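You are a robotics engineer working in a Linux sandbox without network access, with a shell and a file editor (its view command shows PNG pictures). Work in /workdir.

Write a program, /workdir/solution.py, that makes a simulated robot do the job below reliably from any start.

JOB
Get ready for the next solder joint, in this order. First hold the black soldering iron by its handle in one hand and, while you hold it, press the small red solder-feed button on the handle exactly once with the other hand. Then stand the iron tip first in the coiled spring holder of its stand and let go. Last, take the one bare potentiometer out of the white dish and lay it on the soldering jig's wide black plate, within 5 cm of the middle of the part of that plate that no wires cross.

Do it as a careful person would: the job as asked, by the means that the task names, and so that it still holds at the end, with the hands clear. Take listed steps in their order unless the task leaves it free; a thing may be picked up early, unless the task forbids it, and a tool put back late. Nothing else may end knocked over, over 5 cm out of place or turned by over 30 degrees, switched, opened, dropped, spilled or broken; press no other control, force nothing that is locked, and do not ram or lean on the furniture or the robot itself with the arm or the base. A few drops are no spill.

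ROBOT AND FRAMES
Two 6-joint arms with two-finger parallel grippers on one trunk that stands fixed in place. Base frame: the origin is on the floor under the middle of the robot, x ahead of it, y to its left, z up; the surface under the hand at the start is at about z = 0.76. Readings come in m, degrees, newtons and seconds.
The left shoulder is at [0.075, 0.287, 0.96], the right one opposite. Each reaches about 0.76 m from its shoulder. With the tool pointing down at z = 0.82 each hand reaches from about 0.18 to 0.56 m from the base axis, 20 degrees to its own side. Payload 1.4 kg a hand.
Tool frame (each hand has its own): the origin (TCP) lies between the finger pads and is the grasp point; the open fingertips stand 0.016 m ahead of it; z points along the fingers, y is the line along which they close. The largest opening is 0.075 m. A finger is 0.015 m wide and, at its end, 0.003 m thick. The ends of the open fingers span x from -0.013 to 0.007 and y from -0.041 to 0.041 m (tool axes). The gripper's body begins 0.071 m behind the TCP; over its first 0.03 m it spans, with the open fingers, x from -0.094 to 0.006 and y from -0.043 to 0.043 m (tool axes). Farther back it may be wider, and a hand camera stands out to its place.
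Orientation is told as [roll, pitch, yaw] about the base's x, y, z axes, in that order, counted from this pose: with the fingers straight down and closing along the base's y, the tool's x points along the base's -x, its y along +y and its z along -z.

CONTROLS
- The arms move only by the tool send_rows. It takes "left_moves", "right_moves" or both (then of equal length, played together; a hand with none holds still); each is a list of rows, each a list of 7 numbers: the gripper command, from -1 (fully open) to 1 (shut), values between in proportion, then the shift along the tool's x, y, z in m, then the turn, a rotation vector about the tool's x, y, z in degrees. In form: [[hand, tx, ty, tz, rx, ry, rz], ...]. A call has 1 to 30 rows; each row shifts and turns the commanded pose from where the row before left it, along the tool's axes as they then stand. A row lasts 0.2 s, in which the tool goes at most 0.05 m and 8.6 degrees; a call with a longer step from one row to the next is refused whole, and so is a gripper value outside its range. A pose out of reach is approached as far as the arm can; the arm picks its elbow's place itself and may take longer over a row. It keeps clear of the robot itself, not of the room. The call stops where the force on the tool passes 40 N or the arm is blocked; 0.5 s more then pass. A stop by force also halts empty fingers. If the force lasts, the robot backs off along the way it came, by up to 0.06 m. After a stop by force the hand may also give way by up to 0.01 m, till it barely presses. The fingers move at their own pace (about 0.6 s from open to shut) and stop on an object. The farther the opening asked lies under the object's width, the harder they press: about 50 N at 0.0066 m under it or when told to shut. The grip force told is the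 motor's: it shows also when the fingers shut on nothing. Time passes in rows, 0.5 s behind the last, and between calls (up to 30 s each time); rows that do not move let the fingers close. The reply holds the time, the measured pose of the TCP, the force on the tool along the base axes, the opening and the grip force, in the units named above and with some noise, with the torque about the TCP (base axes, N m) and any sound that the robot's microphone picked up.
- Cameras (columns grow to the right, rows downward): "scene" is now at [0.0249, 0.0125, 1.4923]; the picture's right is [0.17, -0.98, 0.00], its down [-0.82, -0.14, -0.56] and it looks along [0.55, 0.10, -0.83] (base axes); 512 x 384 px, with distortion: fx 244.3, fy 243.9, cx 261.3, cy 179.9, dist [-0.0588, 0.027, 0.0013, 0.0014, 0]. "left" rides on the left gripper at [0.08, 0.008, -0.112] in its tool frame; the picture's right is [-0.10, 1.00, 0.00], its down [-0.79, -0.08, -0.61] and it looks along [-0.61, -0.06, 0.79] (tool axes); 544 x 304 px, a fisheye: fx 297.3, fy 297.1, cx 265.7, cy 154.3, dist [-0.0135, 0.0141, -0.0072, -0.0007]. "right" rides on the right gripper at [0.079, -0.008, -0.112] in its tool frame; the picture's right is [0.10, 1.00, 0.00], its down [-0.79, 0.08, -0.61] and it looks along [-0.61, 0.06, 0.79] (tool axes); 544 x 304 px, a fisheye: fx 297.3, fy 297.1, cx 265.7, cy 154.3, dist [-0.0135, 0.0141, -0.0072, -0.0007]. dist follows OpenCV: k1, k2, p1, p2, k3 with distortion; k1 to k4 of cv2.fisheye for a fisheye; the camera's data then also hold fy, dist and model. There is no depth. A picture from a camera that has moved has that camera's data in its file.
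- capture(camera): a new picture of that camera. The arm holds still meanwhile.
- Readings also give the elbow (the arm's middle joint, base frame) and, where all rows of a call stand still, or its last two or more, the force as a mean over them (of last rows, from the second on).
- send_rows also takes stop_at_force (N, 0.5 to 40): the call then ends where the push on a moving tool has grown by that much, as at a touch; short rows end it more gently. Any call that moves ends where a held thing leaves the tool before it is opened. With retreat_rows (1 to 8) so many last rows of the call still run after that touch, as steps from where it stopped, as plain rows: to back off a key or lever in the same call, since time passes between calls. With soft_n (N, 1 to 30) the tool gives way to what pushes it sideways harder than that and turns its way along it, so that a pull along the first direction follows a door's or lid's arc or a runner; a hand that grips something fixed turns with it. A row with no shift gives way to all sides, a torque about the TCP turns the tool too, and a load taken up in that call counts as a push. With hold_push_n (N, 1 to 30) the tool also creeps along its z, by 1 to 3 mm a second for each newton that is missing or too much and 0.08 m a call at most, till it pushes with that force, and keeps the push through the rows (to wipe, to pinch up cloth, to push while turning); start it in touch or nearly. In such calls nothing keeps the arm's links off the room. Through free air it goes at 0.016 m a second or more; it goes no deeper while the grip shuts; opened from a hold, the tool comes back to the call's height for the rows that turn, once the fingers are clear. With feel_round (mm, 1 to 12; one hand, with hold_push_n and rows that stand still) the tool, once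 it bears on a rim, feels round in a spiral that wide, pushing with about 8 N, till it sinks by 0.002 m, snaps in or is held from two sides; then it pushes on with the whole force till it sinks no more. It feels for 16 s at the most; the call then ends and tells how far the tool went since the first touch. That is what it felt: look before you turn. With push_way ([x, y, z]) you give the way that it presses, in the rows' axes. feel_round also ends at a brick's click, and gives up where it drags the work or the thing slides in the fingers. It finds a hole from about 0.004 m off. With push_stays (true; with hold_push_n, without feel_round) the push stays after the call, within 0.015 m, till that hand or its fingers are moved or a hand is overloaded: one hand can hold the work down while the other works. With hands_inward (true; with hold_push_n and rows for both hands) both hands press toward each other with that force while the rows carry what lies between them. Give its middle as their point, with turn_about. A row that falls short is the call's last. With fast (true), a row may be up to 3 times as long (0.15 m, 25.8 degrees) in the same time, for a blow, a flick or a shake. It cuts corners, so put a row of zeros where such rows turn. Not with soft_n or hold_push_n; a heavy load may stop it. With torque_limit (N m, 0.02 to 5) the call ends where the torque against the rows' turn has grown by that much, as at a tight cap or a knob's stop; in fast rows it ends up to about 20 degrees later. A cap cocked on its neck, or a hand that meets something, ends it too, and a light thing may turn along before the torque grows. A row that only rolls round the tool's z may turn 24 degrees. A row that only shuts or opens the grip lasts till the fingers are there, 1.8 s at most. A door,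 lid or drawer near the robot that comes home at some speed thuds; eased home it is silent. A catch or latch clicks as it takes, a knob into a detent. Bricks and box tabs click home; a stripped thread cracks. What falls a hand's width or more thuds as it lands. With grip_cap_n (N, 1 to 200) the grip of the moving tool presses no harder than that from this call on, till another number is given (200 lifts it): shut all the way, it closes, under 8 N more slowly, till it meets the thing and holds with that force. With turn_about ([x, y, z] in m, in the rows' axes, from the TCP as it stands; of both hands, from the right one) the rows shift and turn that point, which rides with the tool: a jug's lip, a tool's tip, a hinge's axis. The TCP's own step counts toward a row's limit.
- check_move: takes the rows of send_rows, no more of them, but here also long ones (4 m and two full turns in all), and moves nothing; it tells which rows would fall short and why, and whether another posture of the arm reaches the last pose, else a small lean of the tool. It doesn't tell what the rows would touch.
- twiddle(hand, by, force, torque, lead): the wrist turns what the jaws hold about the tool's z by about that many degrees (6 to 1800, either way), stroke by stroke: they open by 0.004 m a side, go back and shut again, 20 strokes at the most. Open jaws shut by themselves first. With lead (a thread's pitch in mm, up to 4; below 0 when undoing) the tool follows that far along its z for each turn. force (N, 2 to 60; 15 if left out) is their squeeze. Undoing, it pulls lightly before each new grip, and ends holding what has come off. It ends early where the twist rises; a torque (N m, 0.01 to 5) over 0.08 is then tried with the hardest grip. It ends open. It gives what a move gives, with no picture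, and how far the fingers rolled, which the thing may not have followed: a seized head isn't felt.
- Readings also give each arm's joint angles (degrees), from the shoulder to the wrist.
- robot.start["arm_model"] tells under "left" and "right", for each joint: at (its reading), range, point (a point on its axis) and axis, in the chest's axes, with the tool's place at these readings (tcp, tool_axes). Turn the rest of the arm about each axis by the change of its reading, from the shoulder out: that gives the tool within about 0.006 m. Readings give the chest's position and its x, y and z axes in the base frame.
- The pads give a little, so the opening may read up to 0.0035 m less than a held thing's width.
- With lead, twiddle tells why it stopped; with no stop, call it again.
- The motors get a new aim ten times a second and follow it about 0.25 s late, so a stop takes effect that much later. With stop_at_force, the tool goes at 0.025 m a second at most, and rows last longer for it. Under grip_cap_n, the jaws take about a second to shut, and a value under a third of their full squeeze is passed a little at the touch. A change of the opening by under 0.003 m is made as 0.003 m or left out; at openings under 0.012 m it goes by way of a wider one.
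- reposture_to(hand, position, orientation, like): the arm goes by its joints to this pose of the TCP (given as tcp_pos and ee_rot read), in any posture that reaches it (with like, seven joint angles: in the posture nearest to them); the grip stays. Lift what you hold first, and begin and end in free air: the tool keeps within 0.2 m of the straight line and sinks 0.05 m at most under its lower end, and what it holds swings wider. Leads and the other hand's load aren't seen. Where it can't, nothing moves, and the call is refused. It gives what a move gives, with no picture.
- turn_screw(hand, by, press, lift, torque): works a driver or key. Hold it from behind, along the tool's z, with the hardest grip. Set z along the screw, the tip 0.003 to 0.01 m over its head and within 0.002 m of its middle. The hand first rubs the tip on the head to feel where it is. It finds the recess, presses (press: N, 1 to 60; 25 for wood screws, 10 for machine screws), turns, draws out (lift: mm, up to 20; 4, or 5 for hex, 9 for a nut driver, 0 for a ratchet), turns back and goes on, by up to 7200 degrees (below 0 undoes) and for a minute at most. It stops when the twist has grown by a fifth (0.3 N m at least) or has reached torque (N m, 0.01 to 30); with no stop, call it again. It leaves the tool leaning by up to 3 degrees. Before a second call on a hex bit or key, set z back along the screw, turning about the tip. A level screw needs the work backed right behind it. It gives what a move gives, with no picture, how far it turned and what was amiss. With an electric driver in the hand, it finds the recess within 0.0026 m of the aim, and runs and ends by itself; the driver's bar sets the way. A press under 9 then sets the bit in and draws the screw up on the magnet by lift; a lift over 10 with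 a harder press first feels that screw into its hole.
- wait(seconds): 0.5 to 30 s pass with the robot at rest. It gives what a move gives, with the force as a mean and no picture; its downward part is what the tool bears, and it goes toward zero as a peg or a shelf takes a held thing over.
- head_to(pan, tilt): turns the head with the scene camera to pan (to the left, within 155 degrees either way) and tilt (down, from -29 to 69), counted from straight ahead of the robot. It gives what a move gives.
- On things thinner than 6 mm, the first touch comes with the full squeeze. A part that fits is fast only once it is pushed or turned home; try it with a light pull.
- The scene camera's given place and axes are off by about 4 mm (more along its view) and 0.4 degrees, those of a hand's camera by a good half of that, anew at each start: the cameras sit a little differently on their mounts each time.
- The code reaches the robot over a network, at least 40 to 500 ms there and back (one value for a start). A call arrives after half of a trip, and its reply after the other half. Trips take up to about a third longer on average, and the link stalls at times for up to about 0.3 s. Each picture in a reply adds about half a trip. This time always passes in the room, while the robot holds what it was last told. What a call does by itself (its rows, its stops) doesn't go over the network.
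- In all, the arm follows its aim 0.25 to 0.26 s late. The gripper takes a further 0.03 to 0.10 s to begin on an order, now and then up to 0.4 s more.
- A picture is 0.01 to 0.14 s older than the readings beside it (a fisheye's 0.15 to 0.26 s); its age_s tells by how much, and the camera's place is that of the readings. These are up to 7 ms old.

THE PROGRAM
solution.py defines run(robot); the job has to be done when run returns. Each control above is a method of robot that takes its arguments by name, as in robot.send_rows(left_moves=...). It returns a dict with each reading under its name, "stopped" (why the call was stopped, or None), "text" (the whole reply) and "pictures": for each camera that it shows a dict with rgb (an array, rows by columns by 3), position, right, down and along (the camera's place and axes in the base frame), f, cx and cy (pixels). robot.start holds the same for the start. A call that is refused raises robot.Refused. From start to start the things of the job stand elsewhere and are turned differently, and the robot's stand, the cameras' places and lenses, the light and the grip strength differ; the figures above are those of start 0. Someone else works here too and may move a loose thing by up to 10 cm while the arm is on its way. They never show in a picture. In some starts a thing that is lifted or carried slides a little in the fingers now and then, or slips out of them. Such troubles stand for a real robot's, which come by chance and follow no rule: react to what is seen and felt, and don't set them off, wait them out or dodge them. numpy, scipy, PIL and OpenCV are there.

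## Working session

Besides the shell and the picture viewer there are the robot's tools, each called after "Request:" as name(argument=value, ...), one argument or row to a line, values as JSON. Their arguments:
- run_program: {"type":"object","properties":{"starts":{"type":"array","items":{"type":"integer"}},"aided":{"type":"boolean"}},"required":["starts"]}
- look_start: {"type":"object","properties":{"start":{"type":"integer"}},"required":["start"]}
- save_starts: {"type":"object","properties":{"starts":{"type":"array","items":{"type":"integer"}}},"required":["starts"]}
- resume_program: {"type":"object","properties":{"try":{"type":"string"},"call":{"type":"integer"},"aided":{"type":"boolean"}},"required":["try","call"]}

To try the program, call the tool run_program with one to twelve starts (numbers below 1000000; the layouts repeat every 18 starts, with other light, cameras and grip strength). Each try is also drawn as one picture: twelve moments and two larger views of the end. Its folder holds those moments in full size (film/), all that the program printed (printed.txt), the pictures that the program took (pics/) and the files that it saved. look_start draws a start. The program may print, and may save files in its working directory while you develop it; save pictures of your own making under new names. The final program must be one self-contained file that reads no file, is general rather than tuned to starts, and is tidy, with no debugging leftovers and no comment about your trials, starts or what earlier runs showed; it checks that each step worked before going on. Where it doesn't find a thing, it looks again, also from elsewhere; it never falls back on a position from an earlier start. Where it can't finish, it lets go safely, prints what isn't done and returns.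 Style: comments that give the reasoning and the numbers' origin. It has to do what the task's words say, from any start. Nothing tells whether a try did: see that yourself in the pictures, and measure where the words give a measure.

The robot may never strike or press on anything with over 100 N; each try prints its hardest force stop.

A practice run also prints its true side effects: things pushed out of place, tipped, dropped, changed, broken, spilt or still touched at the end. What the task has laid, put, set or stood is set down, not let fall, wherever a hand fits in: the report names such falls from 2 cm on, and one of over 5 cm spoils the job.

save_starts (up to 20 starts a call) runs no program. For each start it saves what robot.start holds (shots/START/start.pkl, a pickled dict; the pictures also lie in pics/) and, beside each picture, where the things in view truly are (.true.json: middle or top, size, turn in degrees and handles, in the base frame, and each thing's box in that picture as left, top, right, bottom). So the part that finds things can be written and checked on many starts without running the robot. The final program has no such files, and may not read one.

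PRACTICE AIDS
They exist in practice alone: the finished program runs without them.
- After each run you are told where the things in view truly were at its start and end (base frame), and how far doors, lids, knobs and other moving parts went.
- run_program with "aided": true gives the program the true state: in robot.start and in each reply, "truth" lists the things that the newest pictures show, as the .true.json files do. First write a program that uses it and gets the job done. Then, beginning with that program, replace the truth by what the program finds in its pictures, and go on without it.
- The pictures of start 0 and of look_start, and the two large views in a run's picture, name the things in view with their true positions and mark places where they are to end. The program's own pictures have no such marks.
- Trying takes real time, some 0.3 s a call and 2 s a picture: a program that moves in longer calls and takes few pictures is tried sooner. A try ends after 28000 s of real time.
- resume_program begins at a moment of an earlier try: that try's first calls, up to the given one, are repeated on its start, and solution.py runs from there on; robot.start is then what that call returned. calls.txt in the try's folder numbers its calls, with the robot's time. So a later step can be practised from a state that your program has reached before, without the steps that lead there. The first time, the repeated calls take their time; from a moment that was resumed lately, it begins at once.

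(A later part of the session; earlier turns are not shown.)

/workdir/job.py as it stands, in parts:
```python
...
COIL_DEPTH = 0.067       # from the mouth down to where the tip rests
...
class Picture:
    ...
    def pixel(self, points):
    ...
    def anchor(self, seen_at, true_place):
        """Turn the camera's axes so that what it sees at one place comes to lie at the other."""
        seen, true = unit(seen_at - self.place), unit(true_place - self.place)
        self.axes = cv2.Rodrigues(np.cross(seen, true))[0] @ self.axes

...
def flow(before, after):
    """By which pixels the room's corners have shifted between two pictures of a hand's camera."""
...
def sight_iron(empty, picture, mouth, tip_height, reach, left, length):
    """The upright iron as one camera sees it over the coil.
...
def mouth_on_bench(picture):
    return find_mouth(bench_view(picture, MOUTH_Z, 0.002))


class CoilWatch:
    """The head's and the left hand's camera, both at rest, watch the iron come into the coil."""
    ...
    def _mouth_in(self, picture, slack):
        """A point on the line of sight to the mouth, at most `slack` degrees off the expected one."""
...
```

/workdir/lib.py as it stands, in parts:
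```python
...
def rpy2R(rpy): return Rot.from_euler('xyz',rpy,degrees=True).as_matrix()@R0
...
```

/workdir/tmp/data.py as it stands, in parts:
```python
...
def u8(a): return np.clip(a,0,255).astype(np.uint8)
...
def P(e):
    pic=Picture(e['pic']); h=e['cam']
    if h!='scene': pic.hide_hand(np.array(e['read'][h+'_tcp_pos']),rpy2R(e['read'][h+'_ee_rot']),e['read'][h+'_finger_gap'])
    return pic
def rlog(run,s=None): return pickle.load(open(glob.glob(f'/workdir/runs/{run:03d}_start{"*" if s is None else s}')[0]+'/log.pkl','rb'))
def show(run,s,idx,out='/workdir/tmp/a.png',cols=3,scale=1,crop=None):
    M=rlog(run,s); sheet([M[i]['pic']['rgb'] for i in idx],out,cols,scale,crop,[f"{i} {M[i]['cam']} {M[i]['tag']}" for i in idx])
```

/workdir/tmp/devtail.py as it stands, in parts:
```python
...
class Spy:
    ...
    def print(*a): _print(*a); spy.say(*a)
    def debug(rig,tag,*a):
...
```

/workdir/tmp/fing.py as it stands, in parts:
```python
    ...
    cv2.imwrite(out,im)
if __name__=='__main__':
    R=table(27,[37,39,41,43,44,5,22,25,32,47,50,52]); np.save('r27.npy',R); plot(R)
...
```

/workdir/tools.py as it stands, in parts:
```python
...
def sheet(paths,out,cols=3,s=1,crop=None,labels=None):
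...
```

```bash
cd /workdir; cat v; cat tmp/data.py; ls runs | tail -30
```

```text
#!/bin/sh
# view dev logs: ./v RUN [grep pattern]
for d in /workdir/runs/$(printf %03d $1)_start*; do echo "== $d"; sed 's/stopped in row.*was asked.*got/force stop/' $d/dev.txt | grep -E "${2:-.}"; done
import sys,json,pickle,glob; sys.path.insert(0,'/workdir')
from job import *
from tools import sheet
np.set_printoptions(precision=3,suppress=True,linewidth=170)
SS=[1,2,3,4,5,6,7,9,11,13,15,17]
L={s:pickle.load(open(f'/workdir/runs/008_start{s}/log.pkl','rb')) for s in SS}
def T(s):
    t=json.load(open(f'/workdir/shots/{s%18}/pics/000_scene.true.json')); t=t['things'] if isinstance(t,dict) else t
    d={}
    for x in t: d.setdefault(x['name'],x)
    h=np.array(d['spring holder']['top'])
    return dict(hold=h,mouth=h+[0,0,0.065],pot=h+[-0.044,0.402,-0.004],plate=h+[-0.184,0.211,0.002],dish=h+[-0.044,0.425,0],btn=np.array(d['solder feed button']['centre']),yaw=d['soldering iron']['yaw'])
def load(path):
    d=json.load(open(path[:-4]+'.json')); d['rgb']=cv2.imread(path)[...,::-1].copy(); return Picture(d)
def pics(run,s=None):
    d=glob.glob(f'/workdir/runs/{run:03d}_start{"*" if s is None else s}')[0]
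    return sorted(glob.glob(d+'/pics/*.png'))
def u8(a): return np.clip(a,0,255).astype(np.uint8)
from lib import rpy2R
def P(e):
    pic=Picture(e['pic']); h=e['cam']
    if h!='scene': pic.hide_hand(np.array(e['read'][h+'_tcp_pos']),rpy2R(e['read'][h+'_ee_rot']),e['read'][h+'_finger_gap'])
    return pic
def rlog(run,s=None): return pickle.load(open(glob.glob(f'/workdir/runs/{run:03d}_start{"*" if s is None else s}')[0]+'/log.pkl','rb'))
def show(run,s,idx,out='/workdir/tmp/a.png',cols=3,scale=1,crop=None):
    M=rlog(run,s); sheet([M[i]['pic']['rgb'] for i in idx],out,cols,scale,crop,[f"{i} {M[i]['cam']} {M[i]['tag']}" for i in idx])
036_start60
036_start61
036_start62
036_start63
036_start64
036_start65
037_start36
037_start37
037_start39
037_start41
037_start50
037_start52
037_start56
037_start57
037_start59
037_start60
037_start64
037_start65
038_start66
038_start67
038_start68
038_start69
038_start70
038_start71
038_start72
038_start73
038_start74
038_start75
038_start76
038_start77
```

```bash
cd /workdir; cat runs/038_start67/dev.txt | cut -c1-220; echo; cat runs/038_start66/dev.txt | cut -c1-220
```

```text
[c4 p1 t4.7] head iron [ 0.2218 -0.2364  0.784 ] 93.76
[c8 p3 t9.2] look iron [ 0.2388 -0.244   0.784 ] 97.83
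[c12 p5 t12.2] hover iron [ 0.2291 -0.2524  0.784 ] 100.9
[c24 p5 t23.3] creep [18.4 15.9 13.7 11.3  9.3  6.   3.5  0.3 -0.7 -1. ]
[c27 p7 t24.5] before grip 0.04741 0.001029
[c28 p7 t25.6] gap 0.0248
[c39 p9 t35.7] in hand [0.0496 0.003  0.0016] button [ 0.3639 -0.201   0.9211]
[c44 p11 t45.0] left sees [ 0.376  -0.1884  0.916 ] [ 0.5342 -0.7014 -0.4719]
[c51 p15 t49.5] hover [-3.1889 -1.545  27.2995] share 0
[c59 p19 t53.8] hover [ 0.3834 -1.2955 29.2554] share 0
[c66 p23 t57.4] hover [-0.3802 -0.076  26.4674] share 0
[c73 p27 t61.1] hover [-0.8619  0.8242 29.2338] share 0.7193
[c77 p27 t66.3] braced [ 0.8481 -1.4097  1.6984] [ 69.   45.4  94.6 -34.8 125.  -77.5] [ -4.3   3.6 118.6  55.9  79.6  95.8]
[c79 p27 t71.0] step 18.9 21.8 0 [0.1 0.2 0.4 5.5 0.3 0. ] [0. 0. 0. 0. 0. 0.]
[c80 p27 t72.1] step 20.4 21.8 0 [0.1 0.2 0.5 5.5 0.3 0. ] [ 0.  -0.1  0.   0.   0.   0. ]
[c81 p27 t73.3] step 21.9 22.4 0 [0.1 0.2 0.4 6.  0.2 0. ] [ 0.  -0.1  0.   0.   0.   0. ]
[c82 p27 t74.5] step 23.4 22.4 0 [0.1 0.2 0.4 6.  0.2 0. ] [ 0.  -0.1  0.   0.   0.   0. ]
[c83 p27 t75.7]   *  ['heard: click']
[c83 p27 t75.7] step 24.9 22.5 1 [ 0.   0.2  0.3  6.3  0.2 -0.1] [ 0.  -0.1  0.   0.   0.   0. ]
[c84 p27 t76.9] step 26.4 23.6 1 [ 0.1  0.2 -0.1  7.3  0.2 -0.2] [ 0.  -0.1  0.   0.   0.1  0. ]
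[c85 p27 t78.1] step 27.9 23.6 1 [ 0.1  0.2 -0.1  7.2  0.2 -0.2] [ 0.  -0.1  0.   0.   0.1  0. ]
[c86 p27 t79.2] step 29.4 23.8 1 [ 0.1  0.2 -0.2  7.5  0.2 -0.2] [ 0.  -0.1  0.1  0.   0.1  0. ]
[c87 p27 t80.8] clicks 1
[c91 p28 t90.8] post [ 0.4495 -0.0695  0.9273] [ 37.1272  42.6707  62.758   46.2026  59.0368 -43.6359]
[c101 p34 t100.5] upright [ 10.0907 -12.4383 136.2088 -22.7606  65.478   -4.6134] [ 10.0918   5.3076 150.3211 -54.6143  65.4821  -4.6153]
[c109 p37 t110.9] measure [-1.7 17.6  0. ] [ 4.8 -5.7  0. ] 0.02758 match [0.75 0.86] [0.0223 0.0215]
[c115 p40 t114.5] measure [ 5.2 -1.7  0. ] [ 2.5 -1.4  0. ] 0.02969 match [0.75 0.86] [0.0321 0.018 ]
[c120 p43 t117.1] measure [ 7.8 -1.6  0. ] [ 3.7 -1.1  0. ] 0.03041 match [0.74 0.88] [0.0326 0.0076]
[c125 p46 t119.9] measure [8.2 2.9 0. ] [ 3.6 -4.4  0. ] 0.02717 match [0.73 0.7 ] [0.0297 0.0002]
[c131 p49 t123.5] measure [32.7 15.6  0. ] [6.4 4.5 0. ] 0.05977 match [0.74 0.4 ] [0.0469 0.0197]
[c131 p49 t123.5] While pressing the iron's button and standing it in its coil: the iron isn't seen over the coil.
[c138 p50 t138.0] post [ 0.4493 -0.0695  0.9273] [ 37.1413  42.6061  62.8687  46.1523  59.0407 -43.6276]
[c148 p56 t147.6] upright [ 10.0742 -12.4519 136.3016 -22.8389  65.4686  -4.6155] [ 10.0754   5.3572 150.3895 -54.7313  65.4727  -4.6174]
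[c156 p59 t157.9] measure [31.5  5.5  0. ] [ 5.9 -5.2  0. ] 0.02676 match [0.75 0.9 ] [0.0292 0.0283]
[c162 p62 t162.4] measure [-43.8  15.4   0. ] [ 2.9 -6.   0. ] 0.01506 match [0.8 0.8] [ 0.0096 -0.02  ]
[c168 p65 t166.6] measure [2.1 0.1 0. ] [1.  2.5 0. ] 0.03232 match [0.77 0.87] [0.0303 0.0295]
[c173 p68 t171.9] measure [-0.9  4.6  0. ] [-0.7  1.9  0. ] -0.01449 match [0.69 0.82] [-0.0177 -0.0252]
[c187 p68 t184.6] creep [17.1 16.  13.5 11.3  8.6  6.   5.1  3.4 -0.6 -2.1 -3.8 -4.  -4.2]
[c187 p68 t184.6] short 0.003139 [-0.3, 0.1, 2.2]
[c192 p69 t192.9] stands 0.001669 1.7 -0.05522 0.7351876
[c194 p70 t198.7] head pot [0.4153 0.2504 0.773 ]
[c200 p73 t207.2] plate share 0.03025 1.0
[c200 p73 t207.2] specks [([0.4177, 0.2337, 0.773], 0.6)]
[c204 p75 t210.3] specks [([0.4219, 0.2348, 0.773], 0.65)]
[c204 p75 t210.3] stage 0.045 46.5 [ 5.8494 -0.2502 -0.    ]
[c208 p77 t213.2] specks [([0.4219, 0.2376, 0.773], 0.66)]
[c208 p77 t213.2] stage 0.028 26.5 [ 3.7226  2.4464 -0.    ]
[c212 p79 t216.1] specks [([0.4231, 0.2381, 0.773], 0.64)]
[c212 p79 t216.1] stage 0.014 16.6 [-2.7395  2.2896 -0.    ]
[c216 p81 t218.4] specks [([0.4211, 0.2388, 0.773], 0.69)]
[c216 p81 t218.4] stage 0.014 12.6 [-1.6046  1.2252 -0.    ]
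[c225 p81 t226.2] creep [12.6 11.1  9.   7.7  5.8  3.   1.1  0.8  0.7]
[c226 p81 t228.5] gap 0.0143
[c227 p81 t229.3] gap 0.0139
[c231 p82 t235.8] over plate [0.2803 0.0639 0.779 ] [0.2836 0.0642 0.8191] 0.0139
[c234 p84 t236.9] plate share 0.9883 0.6483932
[c245 p84 t246.1] creep [18.3 16.5 14.3 13.3 12.   9.6  6.9  4.8  3.   1.8  1.7]
[c250 p85 t253.8] laid [0.28  0.06  0.779] [(array([0.269 , 0.0571, 0.787 ]), np.float32(0.4888904)), (array([0.3018, 0.0296, 0.787 ]), np.float32(0.26125374))]
[c250 p85 t253.8] END

[c4 p1 t5.3] head iron [ 0.2681 -0.202   0.784 ] 86.55
[c8 p3 t12.3] look iron [ 0.2693 -0.1963  0.784 ] 88.01
[c12 p5 t16.9] hover iron [ 0.2705 -0.1949  0.784 ] 88.76
[c26 p5 t34.7] creep [18.1 15.9 12.5 10.7  8.9  6.7  4.4  2.3 -0.2 -2.4 -3.9 -4.  -4. ]
[c29 p7 t36.7] before grip 0.04568 0.004471
[c30 p7 t38.7]   * stopped in row 1 (right hand): the force on the tool passed its limit at 40 N (the readings are from after the stop); the commanded pose is now the measured one []
[c30 p7 t38.7] gap 0.0248
[c40 p9 t51.3] in hand [0.0462 0.0035 0.001 ] button [ 0.361  -0.1916  0.9197]
[c45 p11 t62.5] left sees [ 0.3543 -0.204   0.9417] [ 0.4432 -0.8309 -0.3364]
[c53 p15 t71.2] hover [-0.284  -0.6063 27.3629] share 0.3841
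[c57 p15 t78.0] braced [-0.067  -1.3733  0.0641] [ 72.6  39.4  96.4 -29.6 128.4 -75.6] [ -1.9   3.5 119.   55.7  79.3  98.1]
[c59 p15 t83.3] step 17.2 18.8 0 [-0.1  0.   0.5  5.3 -0.2 -0.2] [0. 0. 0. 0. 0. 0.]
[c60 p15 t84.8] step 18.7 18.8 0 [ 0.   0.   0.5  5.4 -0.3 -0.2] [0. 0. 0. 0. 0. 0.]
[c61 p15 t86.3] step 20.2 18.9 0 [-0.1  0.   0.5  5.4 -0.3 -0.3] [0. 0. 0. 0. 0. 0.]
[c62 p15 t87.8] step 21.7 18.9 0 [ 0.   0.   0.6  5.4 -0.3 -0.3] [0. 0. 0. 0. 0. 0.]
[c63 p15 t89.4]   *  ['heard: click']
[c63 p15 t89.4] step 23.2 20.1 1 [-0.1 -0.1  0.5  5.9 -0.6 -0.3] [0.  0.  0.  0.2 0.  0. ]
[c64 p15 t90.9] step 24.7 20.6 1 [-0.1 -0.1  0.5  6.1 -0.7 -0.3] [0.1 0.  0.  0.2 0.  0. ]
[c65 p15 t92.4] step 26.2 20.6 1 [-0.1 -0.1  0.4  6.5 -0.7 -0.3] [0.1 0.  0.  0.2 0.  0. ]
[c66 p15 t94.0] step 27.7 20.9 1 [ 0.  -0.1  0.3  6.8 -0.7 -0.3] [0.1 0.  0.  0.2 0.  0. ]
[c67 p15 t95.9] clicks 1
[c71 p16 t106.5] post [ 0.4855 -0.0413  0.9273] [ 33.6301  40.6558  66.9889  38.5544  65.2582 -32.0109]
[c79 p21 t118.5] upright [ 10.8918   4.565  121.1676 -24.052   59.028   -6.0733] [ 10.8923  19.1001 132.7384 -50.1568  59.0292  -6.0742]
[c87 p24 t132.4] measure [8.8 4.5 0. ] [-8.7 -2.7  0. ] 0.05665 match [0.84 0.85] [0.0558 0.0698]
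[c93 p27 t139.2] measure [ 8.2 -3.4  0. ] [-5.6  0.5  0. ] 0.02747 match [0.85 0.88] [0.0288 0.0425]
[c98 p30 t143.9] measure [0.7 1.9 0. ] [-2.3 -0.9  0. ] 0.02575 match [0.81 0.87] [0.0251 0.0344]
[c103 p33 t151.2] measure [3.8 6.6 0. ] [-2.3 -1.3  0. ] -0.02392 match [0.75 0.91] [-0.0267 -0.0119]
[c112 p33 t164.3] creep [16.5 15.2 12.2 11.3  8.7  7.3  7.2  7. ]
[c112 p33 t164.3] short 0.0139 [-2.0, -1.5, 4.1]
[c117 p34 t174.5] stands -0.001815 -4.197 -0.05721 0.7926493
[c119 p35 t181.1] head pot [0.4701 0.2822 0.773 ]
[c123 p37 t190.1] plate share 0.0189 1.0
[c123 p37 t190.1] specks [([0.4763, 0.2762, 0.773], 0.7)]
[c127 p39 t194.9] specks [([0.4738, 0.2784, 0.773], 0.65)]
[c127 p39 t194.9] stage 0.045 45.4 [-5.6946  1.9615 -0.    ]
[c131 p41 t199.6] specks [([0.4753, 0.2794, 0.773], 0.66)]
[c131 p41 t199.6] stage 0.028 29.6 [-1.1954  1.9183 -0.    ]
[c135 p43 t204.4] specks [([0.4743, 0.2807, 0.773], 0.69)]
[c135 p43 t204.4] stage 0.014 16.1 [-1.3641  1.9346 -0.    ]
[c143 p43 t214.9] creep [13.3 11.5 10.3  7.8  6.4  4.5  4.1  3.8]
[c144 p43 t217.4]   *  ['heard: thud, thud']
[c144 p43 t217.4] gap 0.0147
[c145 p43 t219.0] gap 0.014
[c149 p44 t227.4] over plate [0.337 0.092 0.779] [0.339  0.094  0.8224] 0.014
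[c152 p46 t229.5] plate share 0.9632 0.66729677
[c165 p46 t245.3] creep [22.1 21.3 19.3 16.6 15.1 12.2 10.   8.5  6.1  3.6  0.9 -0.1 -0.3]
[c170 p47 t254.4] laid [0.3403 0.0959 0.779 ] [(array([0.3389, 0.0974, 0.787 ]), np.float32(0.6675291)), (array([0.3611, 0.0635, 0.787 ]), np.float32(0.2880085))]
[c170 p47 t254.4] END
```

```bash
cd /workdir; python3 -c "
import sys; sys.path.insert(0,'tmp')
from data import *
M=rlog(38,67)
for i,e in enumerate(M):
    if 28<=i<=69: print(i,e['cam'],e['tag'],e['call'],np.round(e['read']['right_tcp_pos'],4),e['read']['right_ee_rot'],e['read']['right_joint angles'],e['read']['right_wrist_force'])
show(38,67,[36,39,42,45,48,58,61,64,67],cols=3,scale=1)
"

```

```text
28 scene post 91 [ 0.242 -0.294  0.872] [1.9, 11.3, -78.2] [-19.9, -6.8, 0.0, 139.5, 51.7, 79.4, 58.1] [3.9, 1.4, -0.9]
29 left  93 [ 0.242 -0.294  0.872] [1.9, 11.3, -78.3] [-19.9, -6.8, 0.0, 139.5, 51.7, 79.4, 58.1] [2.3, -0.3, -1.2]
30 left  95 [ 0.242 -0.294  0.872] [1.9, 11.3, -78.3] [-19.9, -6.8, 0.0, 139.5, 51.7, 79.4, 58.1] [2.3, 0.8, -0.6]
31 left  97 [ 0.242 -0.294  0.872] [1.9, 11.3, -78.3] [-19.9, -6.8, 0.0, 139.5, 51.7, 79.4, 58.1] [3.1, 0.0, -0.7]
32 scene  98 [ 0.242 -0.294  0.872] [1.9, 11.3, -78.3] [-19.9, -6.8, 0.0, 139.5, 51.7, 79.4, 58.1] [3.1, 0.0, -0.7]
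33 right  99 [ 0.242 -0.294  0.872] [1.9, 11.3, -78.3] [-19.9, -6.8, 0.0, 139.5, 51.7, 79.4, 58.1] [3.1, 0.0, -0.7]
34 right upright 101 [ 0.241 -0.294  0.872] [1.9, 11.3, -78.3] [-19.9, -6.8, 0.0, 139.5, 51.7, 79.4, 58.1] [2.5, 0.6, -0.1]
35 left  106 [ 0.459 -0.163  1.051] [0.7, -80.5, 34.1] [10.0, -12.3, 0.0, 135.3, -22.5, 65.5, -4.3] [0.0, -0.4, 1.4]
36 left  108 [ 0.459 -0.163  1.051] [0.8, -80.5, 34.1] [10.0, -12.3, 0.0, 135.3, -22.5, 65.5, -4.3] [-0.8, 0.1, 0.3]
37 scene measure 109 [ 0.459 -0.163  1.051] [0.8, -80.5, 34.1] [10.0, -12.3, 0.0, 135.3, -22.5, 65.5, -4.3] [-0.8, 0.1, 0.3]
38 left  112 [ 0.45  -0.167  1.049] [-24.2, -80.3, 58.8] [10.3, -15.1, 0.0, 138.4, -23.7, 66.3, -7.9] [2.3, -0.1, -1.2]
39 left  114 [ 0.45  -0.167  1.049] [-24.2, -80.3, 58.8] [10.3, -15.1, 0.0, 138.4, -23.7, 66.3, -7.9] [2.5, -0.1, -1.4]
40 scene measure 115 [ 0.45  -0.167  1.049] [-24.2, -80.3, 58.8] [10.3, -15.1, 0.0, 138.4, -23.7, 66.3, -7.9] [2.5, -0.1, -1.4]
41 left  117 [ 0.441 -0.162  1.043] [-24.8, -80.1, 59.5] [11.8, -16.4, 0.0, 140.7, -24.6, 67.7, -7.9] [3.4, -1.0, -0.5]
42 left  119 [ 0.441 -0.162  1.043] [-24.8, -80.1, 59.5] [11.8, -16.4, 0.0, 140.7, -24.6, 67.7, -7.9] [4.0, -0.2, -0.3]
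43 scene measure 120 [ 0.441 -0.162  1.043] [-24.8, -80.1, 59.5] [11.8, -16.4, 0.0, 140.7, -24.6, 67.7, -7.9] [4.0, -0.2, -0.3]
44 left  122 [ 0.425 -0.154  1.036] [-35.2, -80.4, 69.9] [14.6, -19.4, 0.0, 145.4, -27.7, 70.5, -8.4] [7.3, -0.1, -0.2]
45 left  124 [ 0.424 -0.154  1.038] [-36.5, -80.5, 71.1] [14.6, -19.6, 0.0, 145.4, -27.7, 70.6, -8.4] [2.2, 0.8, -0.4]
46 scene measure 125 [ 0.424 -0.154  1.038] [-36.5, -80.5, 71.1] [14.6, -19.6, 0.0, 145.4, -27.7, 70.6, -8.4] [2.2, 0.8, -0.4]
47 left  128 [ 0.407 -0.146  1.039] [-53.9, -78.7, 88.2] [18.7, -23.8, 0.0, 148.9, -28.3, 75.0, -10.9] [2.2, 0.0, -1.1]
48 left  130 [ 0.407 -0.146  1.039] [-53.9, -78.7, 88.2] [18.7, -23.8, 0.0, 148.9, -28.3, 75.0, -10.9] [2.8, 0.3, -1.6]
49 scene measure 131 [ 0.407 -0.146  1.039] [-53.9, -78.7, 88.2] [18.7, -23.8, 0.0, 148.9, -28.3, 75.0, -10.9] [2.8, 0.3, -1.6]
50 scene post 138 [ 0.242 -0.301  0.874] [2.4, 9.8, -78.8] [-21.0, -7.8, 0.0, 139.4, 51.6, 80.4, 57.8] [-0.8, -0.3, 2.9]
51 left  140 [ 0.242 -0.301  0.873] [2.3, 9.8, -78.8] [-21.0, -7.7, 0.0, 139.5, 51.6, 80.5, 57.8] [0.6, 0.1, 0.7]
52 left  142 [ 0.242 -0.301  0.873] [2.3, 9.8, -78.8] [-21.0, -7.7, 0.0, 139.5, 51.6, 80.5, 57.8] [-0.7, -0.4, 0.6]
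53 left  144 [ 0.242 -0.301  0.873] [2.3, 9.8, -78.8] [-21.0, -7.7, 0.0, 139.5, 51.6, 80.5, 57.8] [-1.0, 0.5, 1.4]
54 scene  145 [ 0.242 -0.301  0.873] [2.3, 9.8, -78.8] [-21.0, -7.7, 0.0, 139.5, 51.6, 80.5, 57.8] [-1.0, 0.5, 1.4]
55 right  146 [ 0.242 -0.301  0.873] [2.3, 9.8, -78.8] [-21.0, -7.7, 0.0, 139.5, 51.6, 80.5, 57.8] [-1.0, 0.5, 1.4]
56 right upright 148 [ 0.242 -0.301  0.873] [2.3, 9.8, -78.9] [-21.0, -7.7, 0.0, 139.5, 51.6, 80.5, 57.8] [0.1, 0.6, 0.5]
57 left  153 [ 0.46  -0.163  1.05 ] [-0.8, -80.5, 35.7] [10.0, -12.1, 0.0, 135.3, -22.8, 65.5, -4.5] [-0.9, -0.1, 0.8]
58 left  155 [ 0.46  -0.163  1.05 ] [-0.8, -80.5, 35.6] [10.1, -12.1, 0.0, 135.3, -22.8, 65.5, -4.5] [-0.6, 0.5, 0.0]
59 scene measure 156 [ 0.46  -0.163  1.05 ] [-0.8, -80.5, 35.6] [10.1, -12.1, 0.0, 135.3, -22.8, 65.5, -4.5] [-0.6, 0.5, 0.0]
60 left  159 [ 0.413 -0.156  1.044] [-24.8, -80.0, 59.4] [14.8, -23.2, 0.0, 144.7, -21.9, 70.9, -7.4] [1.9, -0.6, -3.2]
61 left  161 [ 0.413 -0.155  1.044] [-24.9, -80.0, 59.4] [14.8, -23.2, 0.0, 144.7, -21.9, 70.9, -7.4] [2.7, 0.3, -2.5]
62 scene measure 162 [ 0.413 -0.155  1.044] [-24.9, -80.0, 59.4] [14.8, -23.2, 0.0, 144.7, -21.9, 70.9, -7.4] [2.7, 0.3, -2.5]
63 left  165 [ 0.449 -0.159  1.055] [-38.3, -78.2, 72.3] [13.0, -15.8, 0.0, 137.2, -21.6, 69.8, -10.8] [-3.4, -0.3, -3.1]
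64 left  167 [ 0.449 -0.159  1.055] [-38.3, -78.2, 72.3] [13.0, -15.8, 0.0, 137.2, -21.6, 69.8, -10.8] [-3.9, 0.2, -2.8]
65 scene measure 168 [ 0.449 -0.159  1.055] [-38.3, -78.2, 72.3] [13.0, -15.8, 0.0, 137.2, -21.6, 69.8, -10.8] [-3.9, 0.2, -2.8]
66 left  170 [ 0.45  -0.16   0.999] [-38.6, -78.2, 72.5] [12.8, -8.8, 0.0, 146.3, -37.7, 69.7, -10.8] [-0.6, 0.6, 2.5]
67 left  172 [ 0.45  -0.16   0.999] [-38.5, -78.2, 72.5] [12.8, -8.8, 0.0, 146.3, -37.7, 69.8, -10.8] [0.4, 1.4, 1.5]
68 scene measure 173 [ 0.45  -0.16   0.999] [-38.5, -78.2, 72.5] [12.8, -8.8, 0.0, 146.3, -37.7, 69.8, -10.8] [0.4, 1.4, 1.5]
69 scene stands 192 [ 0.239 -0.472  1.002] [0.4, -5.7, -44.4] [-44.1, -0.7, 0.0, 99.6, 75.4, 89.6, 0.3] [-0.5, 2.5, -1.1]
```

View /workdir/tmp/a.png

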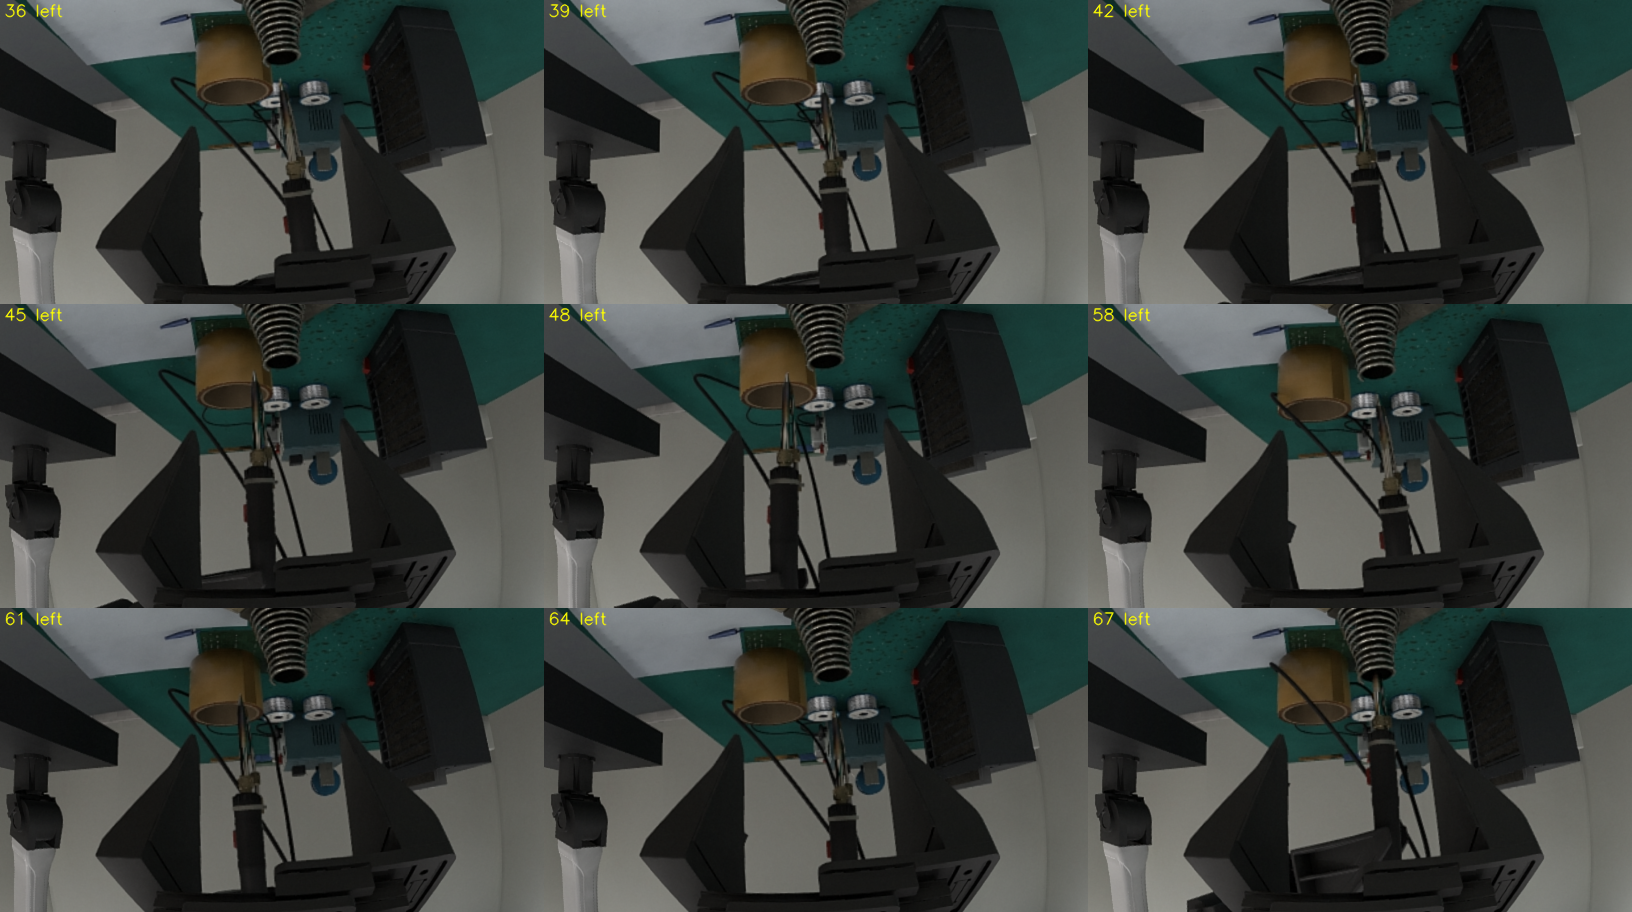

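```bash
cd /workdir; cat > tmp/replay.py <<'EOF'
import sys; sys.path.insert(0,'/workdir/tmp')
from data import *
import job
job.log=lambda *a:None
from lib import rpy2R
def replay(run,s,iL,iS,iM,pairs,h0=0.04,draw=None):
    M=rlog(run,s)
    w=CoilWatch.__new__(CoilWatch)
    w.mouth=mouth_on_bench(P(M[iM]))
    w.empty=[P(M[iL]),P(M[iS])]
    for pic,sl in zip(w.empty,(12.,1.)):
        seen=w._mouth_in(pic,sl); print('anchor',seen,w.mouth,pic.pixel(seen)); pic.anchor(seen,w.mouth)
    ims=[]
    for a,b,h in pairs:
        left=-rpy2R(M[a]['read']['right_ee_rot'])[:,1]
        for empty,i,reach in zip(w.empty,(a,b),(0.04,0.03)):
            new=P(M[i]); pic=copy.copy(empty); pic.rgb=new.rgb
            fl=None
            if empty.fisheye: fl=np.median(flow(empty,new),0); pic.centre=empty.centre+fl
            r=sight_iron(empty,pic,w.mouth,h,reach,left,0.13); 
            if empty.fisheye: h=r[3]
            print(i,'across',r[0],'off %.1f lean %.1f h %.1f match %.2f'%(r[1]*1e3,np.degrees(r[2]),r[3]*1e3,r[4]),fl)
            ims.append(np.dstack([u8(sight_iron.debug[0][::-1]*127+128)]*3))
    return ims
if __name__=='__main__':
    ims=replay(38,67,31,32,28,[(36,37,.04),(39,40,.025),(42,43,.025),(45,46,.025),(48,49,.025)])
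    ims+=replay(38,67,53,54,50,[(58,59,.04),(61,62,.025),(64,65,.025)])
    ims=[cv2.resize(i,(241,222)) for i in ims]
    sheet(ims,'/workdir/tmp/a.png',6,1,None,[str(i) for i in range(len(ims))])
EOF
python3 tmp/replay.py
```

```text
anchor [ 0.467 -0.157  0.842] [ 0.459 -0.156  0.842] [281.81   58.139]
anchor [ 0.459 -0.156  0.842] [ 0.459 -0.156  0.842] [310.96  186.536]
36 across [-1.    -0.029  0.   ] off 1.6 lean -4.6 h 21.9 match 0.75 [-0.108 -0.349]
37 across [-0.34  -0.941  0.   ] off -16.0 lean 3.7 h 21.3 match 0.86 None
39 across [-1.    -0.029  0.   ] off -5.1 lean -2.4 h 32.1 match 0.75 [-0.115 -0.419]
40 across [-0.34  -0.941  0.   ] off -0.2 lean 0.5 h 18.0 match 0.86 None
42 across [-1.    -0.029  0.   ] off -7.8 lean -3.7 h 32.6 match 0.74 [-0.116 -0.486]
43 across [-0.34  -0.941  0.   ] off -1.1 lean -0.2 h 7.6 match 0.88 None
45 across [-1.    -0.029  0.   ] off -9.5 lean -3.7 h 30.6 match 0.73 [-0.046 -0.511]
46 across [-0.34  -0.941  0.   ] off -5.6 lean 3.0 h 1.1 match 0.69 None
48 across [-1.    -0.029  0.   ] off -33.2 lean -6.5 h 46.9 match 0.74 [-0.076 -0.545]
49 across [-0.34  -0.941  0.   ] off -25.8 lean -6.3 h 19.7 match 0.40 None
anchor [ 0.467 -0.157  0.842] [ 0.459 -0.156  0.842] [289.34   68.888]
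anchor [ 0.459 -0.156  0.842] [ 0.459 -0.156  0.842] [310.95  186.482]
58 across [-0.999 -0.049  0.   ] off -31.7 lean -5.6 h 29.2 match 0.75 [-0.317 -0.674]
59 across [-0.34  -0.941  0.   ] off -15.8 lean 2.9 h 28.3 match 0.90 None
61 across [-0.999 -0.049  0.   ] off 42.9 lean -2.6 h 9.6 match 0.79 [-0.404 -0.745]
62 across [-0.34  -0.941  0.   ] off 0.6 lean 4.4 h -20.1 match 0.79 None
64 across [-0.999 -0.049  0.   ] off -2.1 lean -1.1 h 30.3 match 0.77 [-0.086 -1.883]
65 across [-0.34  -0.941  0.   ] off -0.8 lean -2.7 h 29.5 match 0.87 None
```

View /workdir/tmp/a.png

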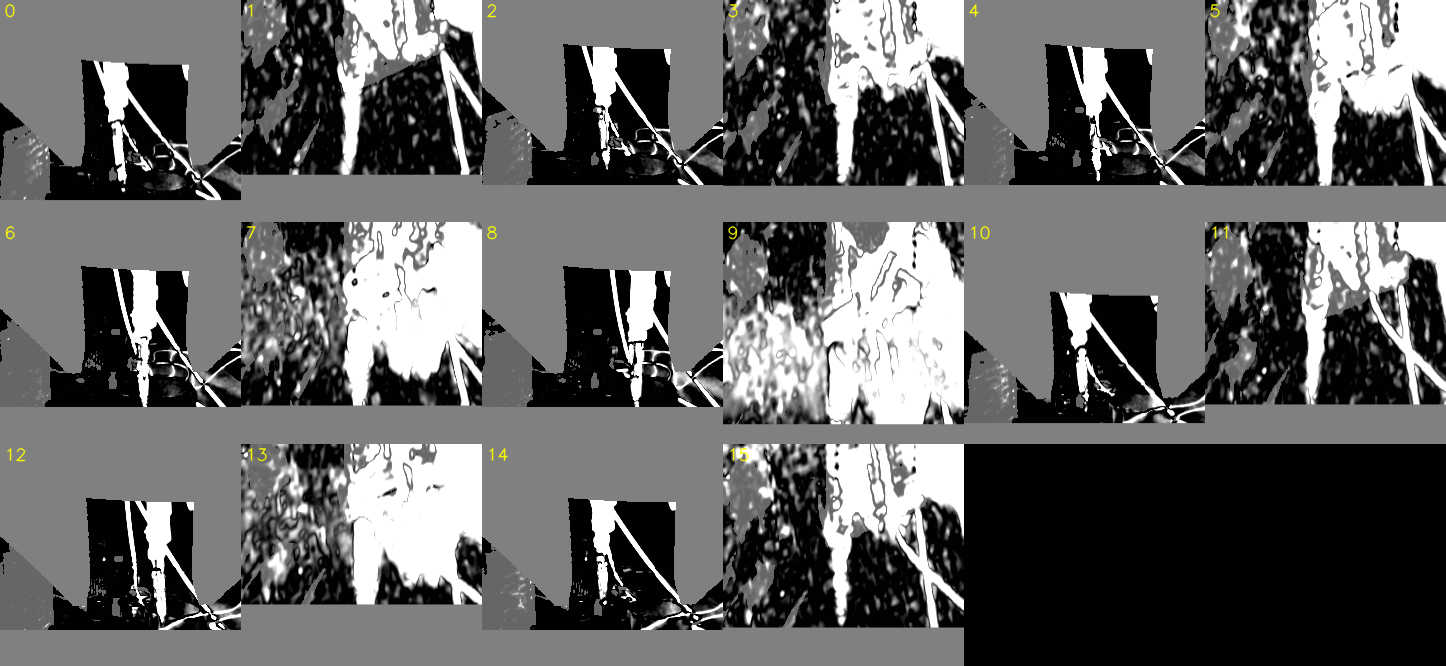

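```bash
cd /workdir; cp -r src tmp/old/src_038; cat > tmp/replay2.py <<'EOF'
import sys,re; sys.path.insert(0,'/workdir/tmp')
from data import *
import job
job.log=lambda *a:None
from lib import rpy2R
def cases(run,s):
    M=rlog(run,s); out=[]
    txt=open(glob.glob(f'/workdir/runs/{run:03d}_start{s}')[0]+'/dev.txt').read().split('\n')
    w=None
    for l in txt:
        m=re.match(r'\[c\d+ p(\d+) t[\d.]+\] (\w+)',l)
        if not m: continue
        p,tag=int(m[1]),m[2]
        if tag=='post': iM=p; w=None; h=0.04
        if tag=='upright':
            iS=max(i for i in range(p) if M[i]['cam']=='scene'); iL=iS-1
            w=CoilWatch.__new__(CoilWatch); w.mouth=mouth_on_bench(P(M[iM])); w.empty=[P(M[iL]),P(M[iS])]
            for pic,sl in zip(w.empty,(12.,1.)): pic.anchor(w._mouth_in(pic,sl),w.mouth)
        if tag=='measure':
            hh=float(re.search(r'\] (-?[\d.e-]+) match',l)[1])
            if hh<0: h=-0.025
            left=-rpy2R(M[p]['read']['right_ee_rot'])[:,1]
            for empty,i,reach in zip(w.empty,(p-1,p),(0.04,0.03)):
                new=P(M[i]); pic=copy.copy(empty); pic.rgb=new.rgb
                if empty.fisheye: pic.centre=empty.centre+np.median(flow(empty,new),0)
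                out.append((f'{run}_{s} p{i} {M[i]["cam"]}',(empty,pic,w.mouth,h if empty.fisheye else hh,reach,left,0.13)))
            h=0.025
        if tag=='stands':
            left=-rpy2R(M[[i for i in range(p) if M[i]['tag']=='measure'][-1]]['read']['right_ee_rot'])[:,1]
            empty=w.empty[M[p]['cam']=='scene']; new=P(M[p]); pic=copy.copy(empty); pic.rgb=new.rgb
            if empty.fisheye: pic.centre=empty.centre+np.median(flow(empty,new),0)
            out.append((f'{run}_{s} p{p} stands',(empty,pic,w.mouth,-COIL_DEPTH,0.02,left,0.19)))
    return out
def one(rs):
    res={}
    for name,a in cases(*rs):
        r=sight_iron(*a); sc=sight_iron.debug[3].max((0,1)); b=sc.argmax()
        far=sc[abs(np.arange(len(sc))-b)>14]
        res[name]=(r[1]*1e3,np.degrees(r[2]),r[3]*1e3,r[4],b-50,far.max(),np.where(sc==far.max())[0][0]-50)
    return res
if __name__=='__main__':
    from multiprocessing import Pool
    res={}
    with Pool(4) as p:
        for r in p.map(one,[(36,s) for s in range(54,66)]+[(38,s) for s in range(66,78)]): res.update(r)
    pickle.dump(res,open(sys.argv[1],'wb'))
    for k,v in res.items():
        if v[3]-v[5]<0.15: print(k,np.round(v,2))
    print(len(res))
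EOF
nproc; time python3 tmp/replay2.py tmp/m_old.pkl
```

```text
2
36_54 p34 left [-2.31 -2.57 27.67  0.84 -2.    0.71 48.  ]
36_54 p42 stands [ -6.39  -4.57 -59.8    0.8   -7.     0.67   8.  ]
36_55 p27 left [-10.58   1.11  71.76   0.85 -10.     0.75 -50.  ]
36_55 p30 left [  0.85   0.99  20.94   0.8    1.     0.71 -50.  ]
36_56 p23 left [-9.32 -1.78 40.28  0.84 -9.    0.69 50.  ]
36_56 p24 scene [ 1.76 -2.86 52.45  0.68  1.    0.59 16.  ]
36_56 p54 scene [ -0.3   -2.58   4.64   0.66   0.     0.54 -15.  ]
36_56 p58 stands [ -6.17  -3.02 -66.06   0.68  -7.     0.61  15.  ]
36_58 p46 stands [  0.43 -15.19 -70.96   0.79   2.     0.67 -13.  ]
36_60 p23 left [ -0.51  -0.    51.3    0.8   -2.     0.66 -40.  ]
36_60 p24 scene [ -0.4   -0.91  45.76   0.81   1.     0.68 -14.  ]
36_60 p28 stands [ -0.48 -10.4  -68.05   0.74  -1.     0.67  14.  ]
36_62 p28 scene [ -3.23  -0.85  54.12   0.7   -3.     0.56 -18.  ]
36_64 p40 stands [ -0.68  -3.19 -64.12   0.82   0.     0.68 -15.  ]
36_65 p23 left [ -2.98   2.06  56.28   0.78  -4.     0.72 -47.  ]
36_65 p26 left [ -1.86   1.4   22.4    0.8   -1.     0.73 -47.  ]
36_65 p29 left [  3.84  -0.22  22.7    0.76   5.     0.73 -49.  ]
38_66 p29 left [-1.17  2.44 25.05  0.81 -1.    0.7  49.  ]
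38_66 p34 stands [ -1.86  -4.18 -57.18   0.79  -3.     0.65  12.  ]
38_67 p36 left [  1.6   -4.62  21.89   0.75   4.     0.73 -35.  ]
38_67 p39 left [ -5.13  -2.41  32.07   0.75   4.     0.73 -35.  ]
38_67 p42 left [ -7.76  -3.65  32.61   0.74  14.     0.73 -35.  ]
38_67 p45 left [ -9.49  -3.68  30.58   0.73  23.     0.73 -35.  ]
38_67 p48 left [-33.18  -6.49  46.89   0.74 -35.     0.67  34.  ]
38_67 p49 scene [-46.    -6.67  31.35   0.35 -50.     0.32 -21.  ]
38_67 p58 left [-31.68  -5.65  29.24   0.75 -31.     0.71   2.  ]
38_67 p61 left [ 42.95  -2.65   9.59   0.79  43.     0.75 -33.  ]
38_67 p64 left [ -2.13  -1.11  30.26   0.77   2.     0.75 -33.  ]
38_67 p67 left [  0.73   0.59 -17.91   0.69   1.     0.66 -33.  ]
38_67 p69 stands [  1.75   1.65 -55.22   0.73   5.     0.7  -10.  ]
38_68 p35 left [  1.75  -0.95  41.85   0.85   2.     0.74 -50.  ]
38_69 p42 left [  2.19  -2.32  24.89   0.81   1.     0.67 -48.  ]
38_69 p47 stands [ -3.02  -3.17 -80.1    0.76  -3.     0.61  12.  ]
38_71 p40 stands [ -1.18  -5.14 -59.85   0.8   -2.     0.65  13.  ]
38_73 p25 left [-12.2    1.36  70.18   0.89 -13.     0.77 -48.  ]
38_73 p28 left [  1.42   1.72  21.73   0.81   1.     0.77 -48.  ]
38_73 p31 left [ -2.96   2.35 -31.18   0.81  -3.     0.69 -50.  ]
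38_73 p32 scene [ -6.9   -0.7  -29.77   0.72  -8.     0.58   7.  ]
38_73 p33 stands [ -4.31  -5.94 -66.18   0.82  -4.     0.68 -19.  ]
38_74 p34 left [ -1.1   -2.17  47.94   0.84  -2.     0.76 -44.  ]
38_74 p37 left [  2.77  -1.5   15.48   0.8    3.     0.72 -46.  ]
38_74 p42 stands [  1.45 -10.93 -63.59   0.72   2.     0.6  -13.  ]
38_76 p44 scene [ -5.02   2.71  54.59   0.77  -5.     0.66 -20.  ]
38_76 p54 stands [ -1.09  -9.41 -77.15   0.77  -1.     0.63 -16.  ]
38_77 p24 scene [ -9.68   0.92  82.94   0.76 -10.     0.63   5.  ]
206
real	0m17.454s
user	0m32.319s
sys	0m0.707s
```

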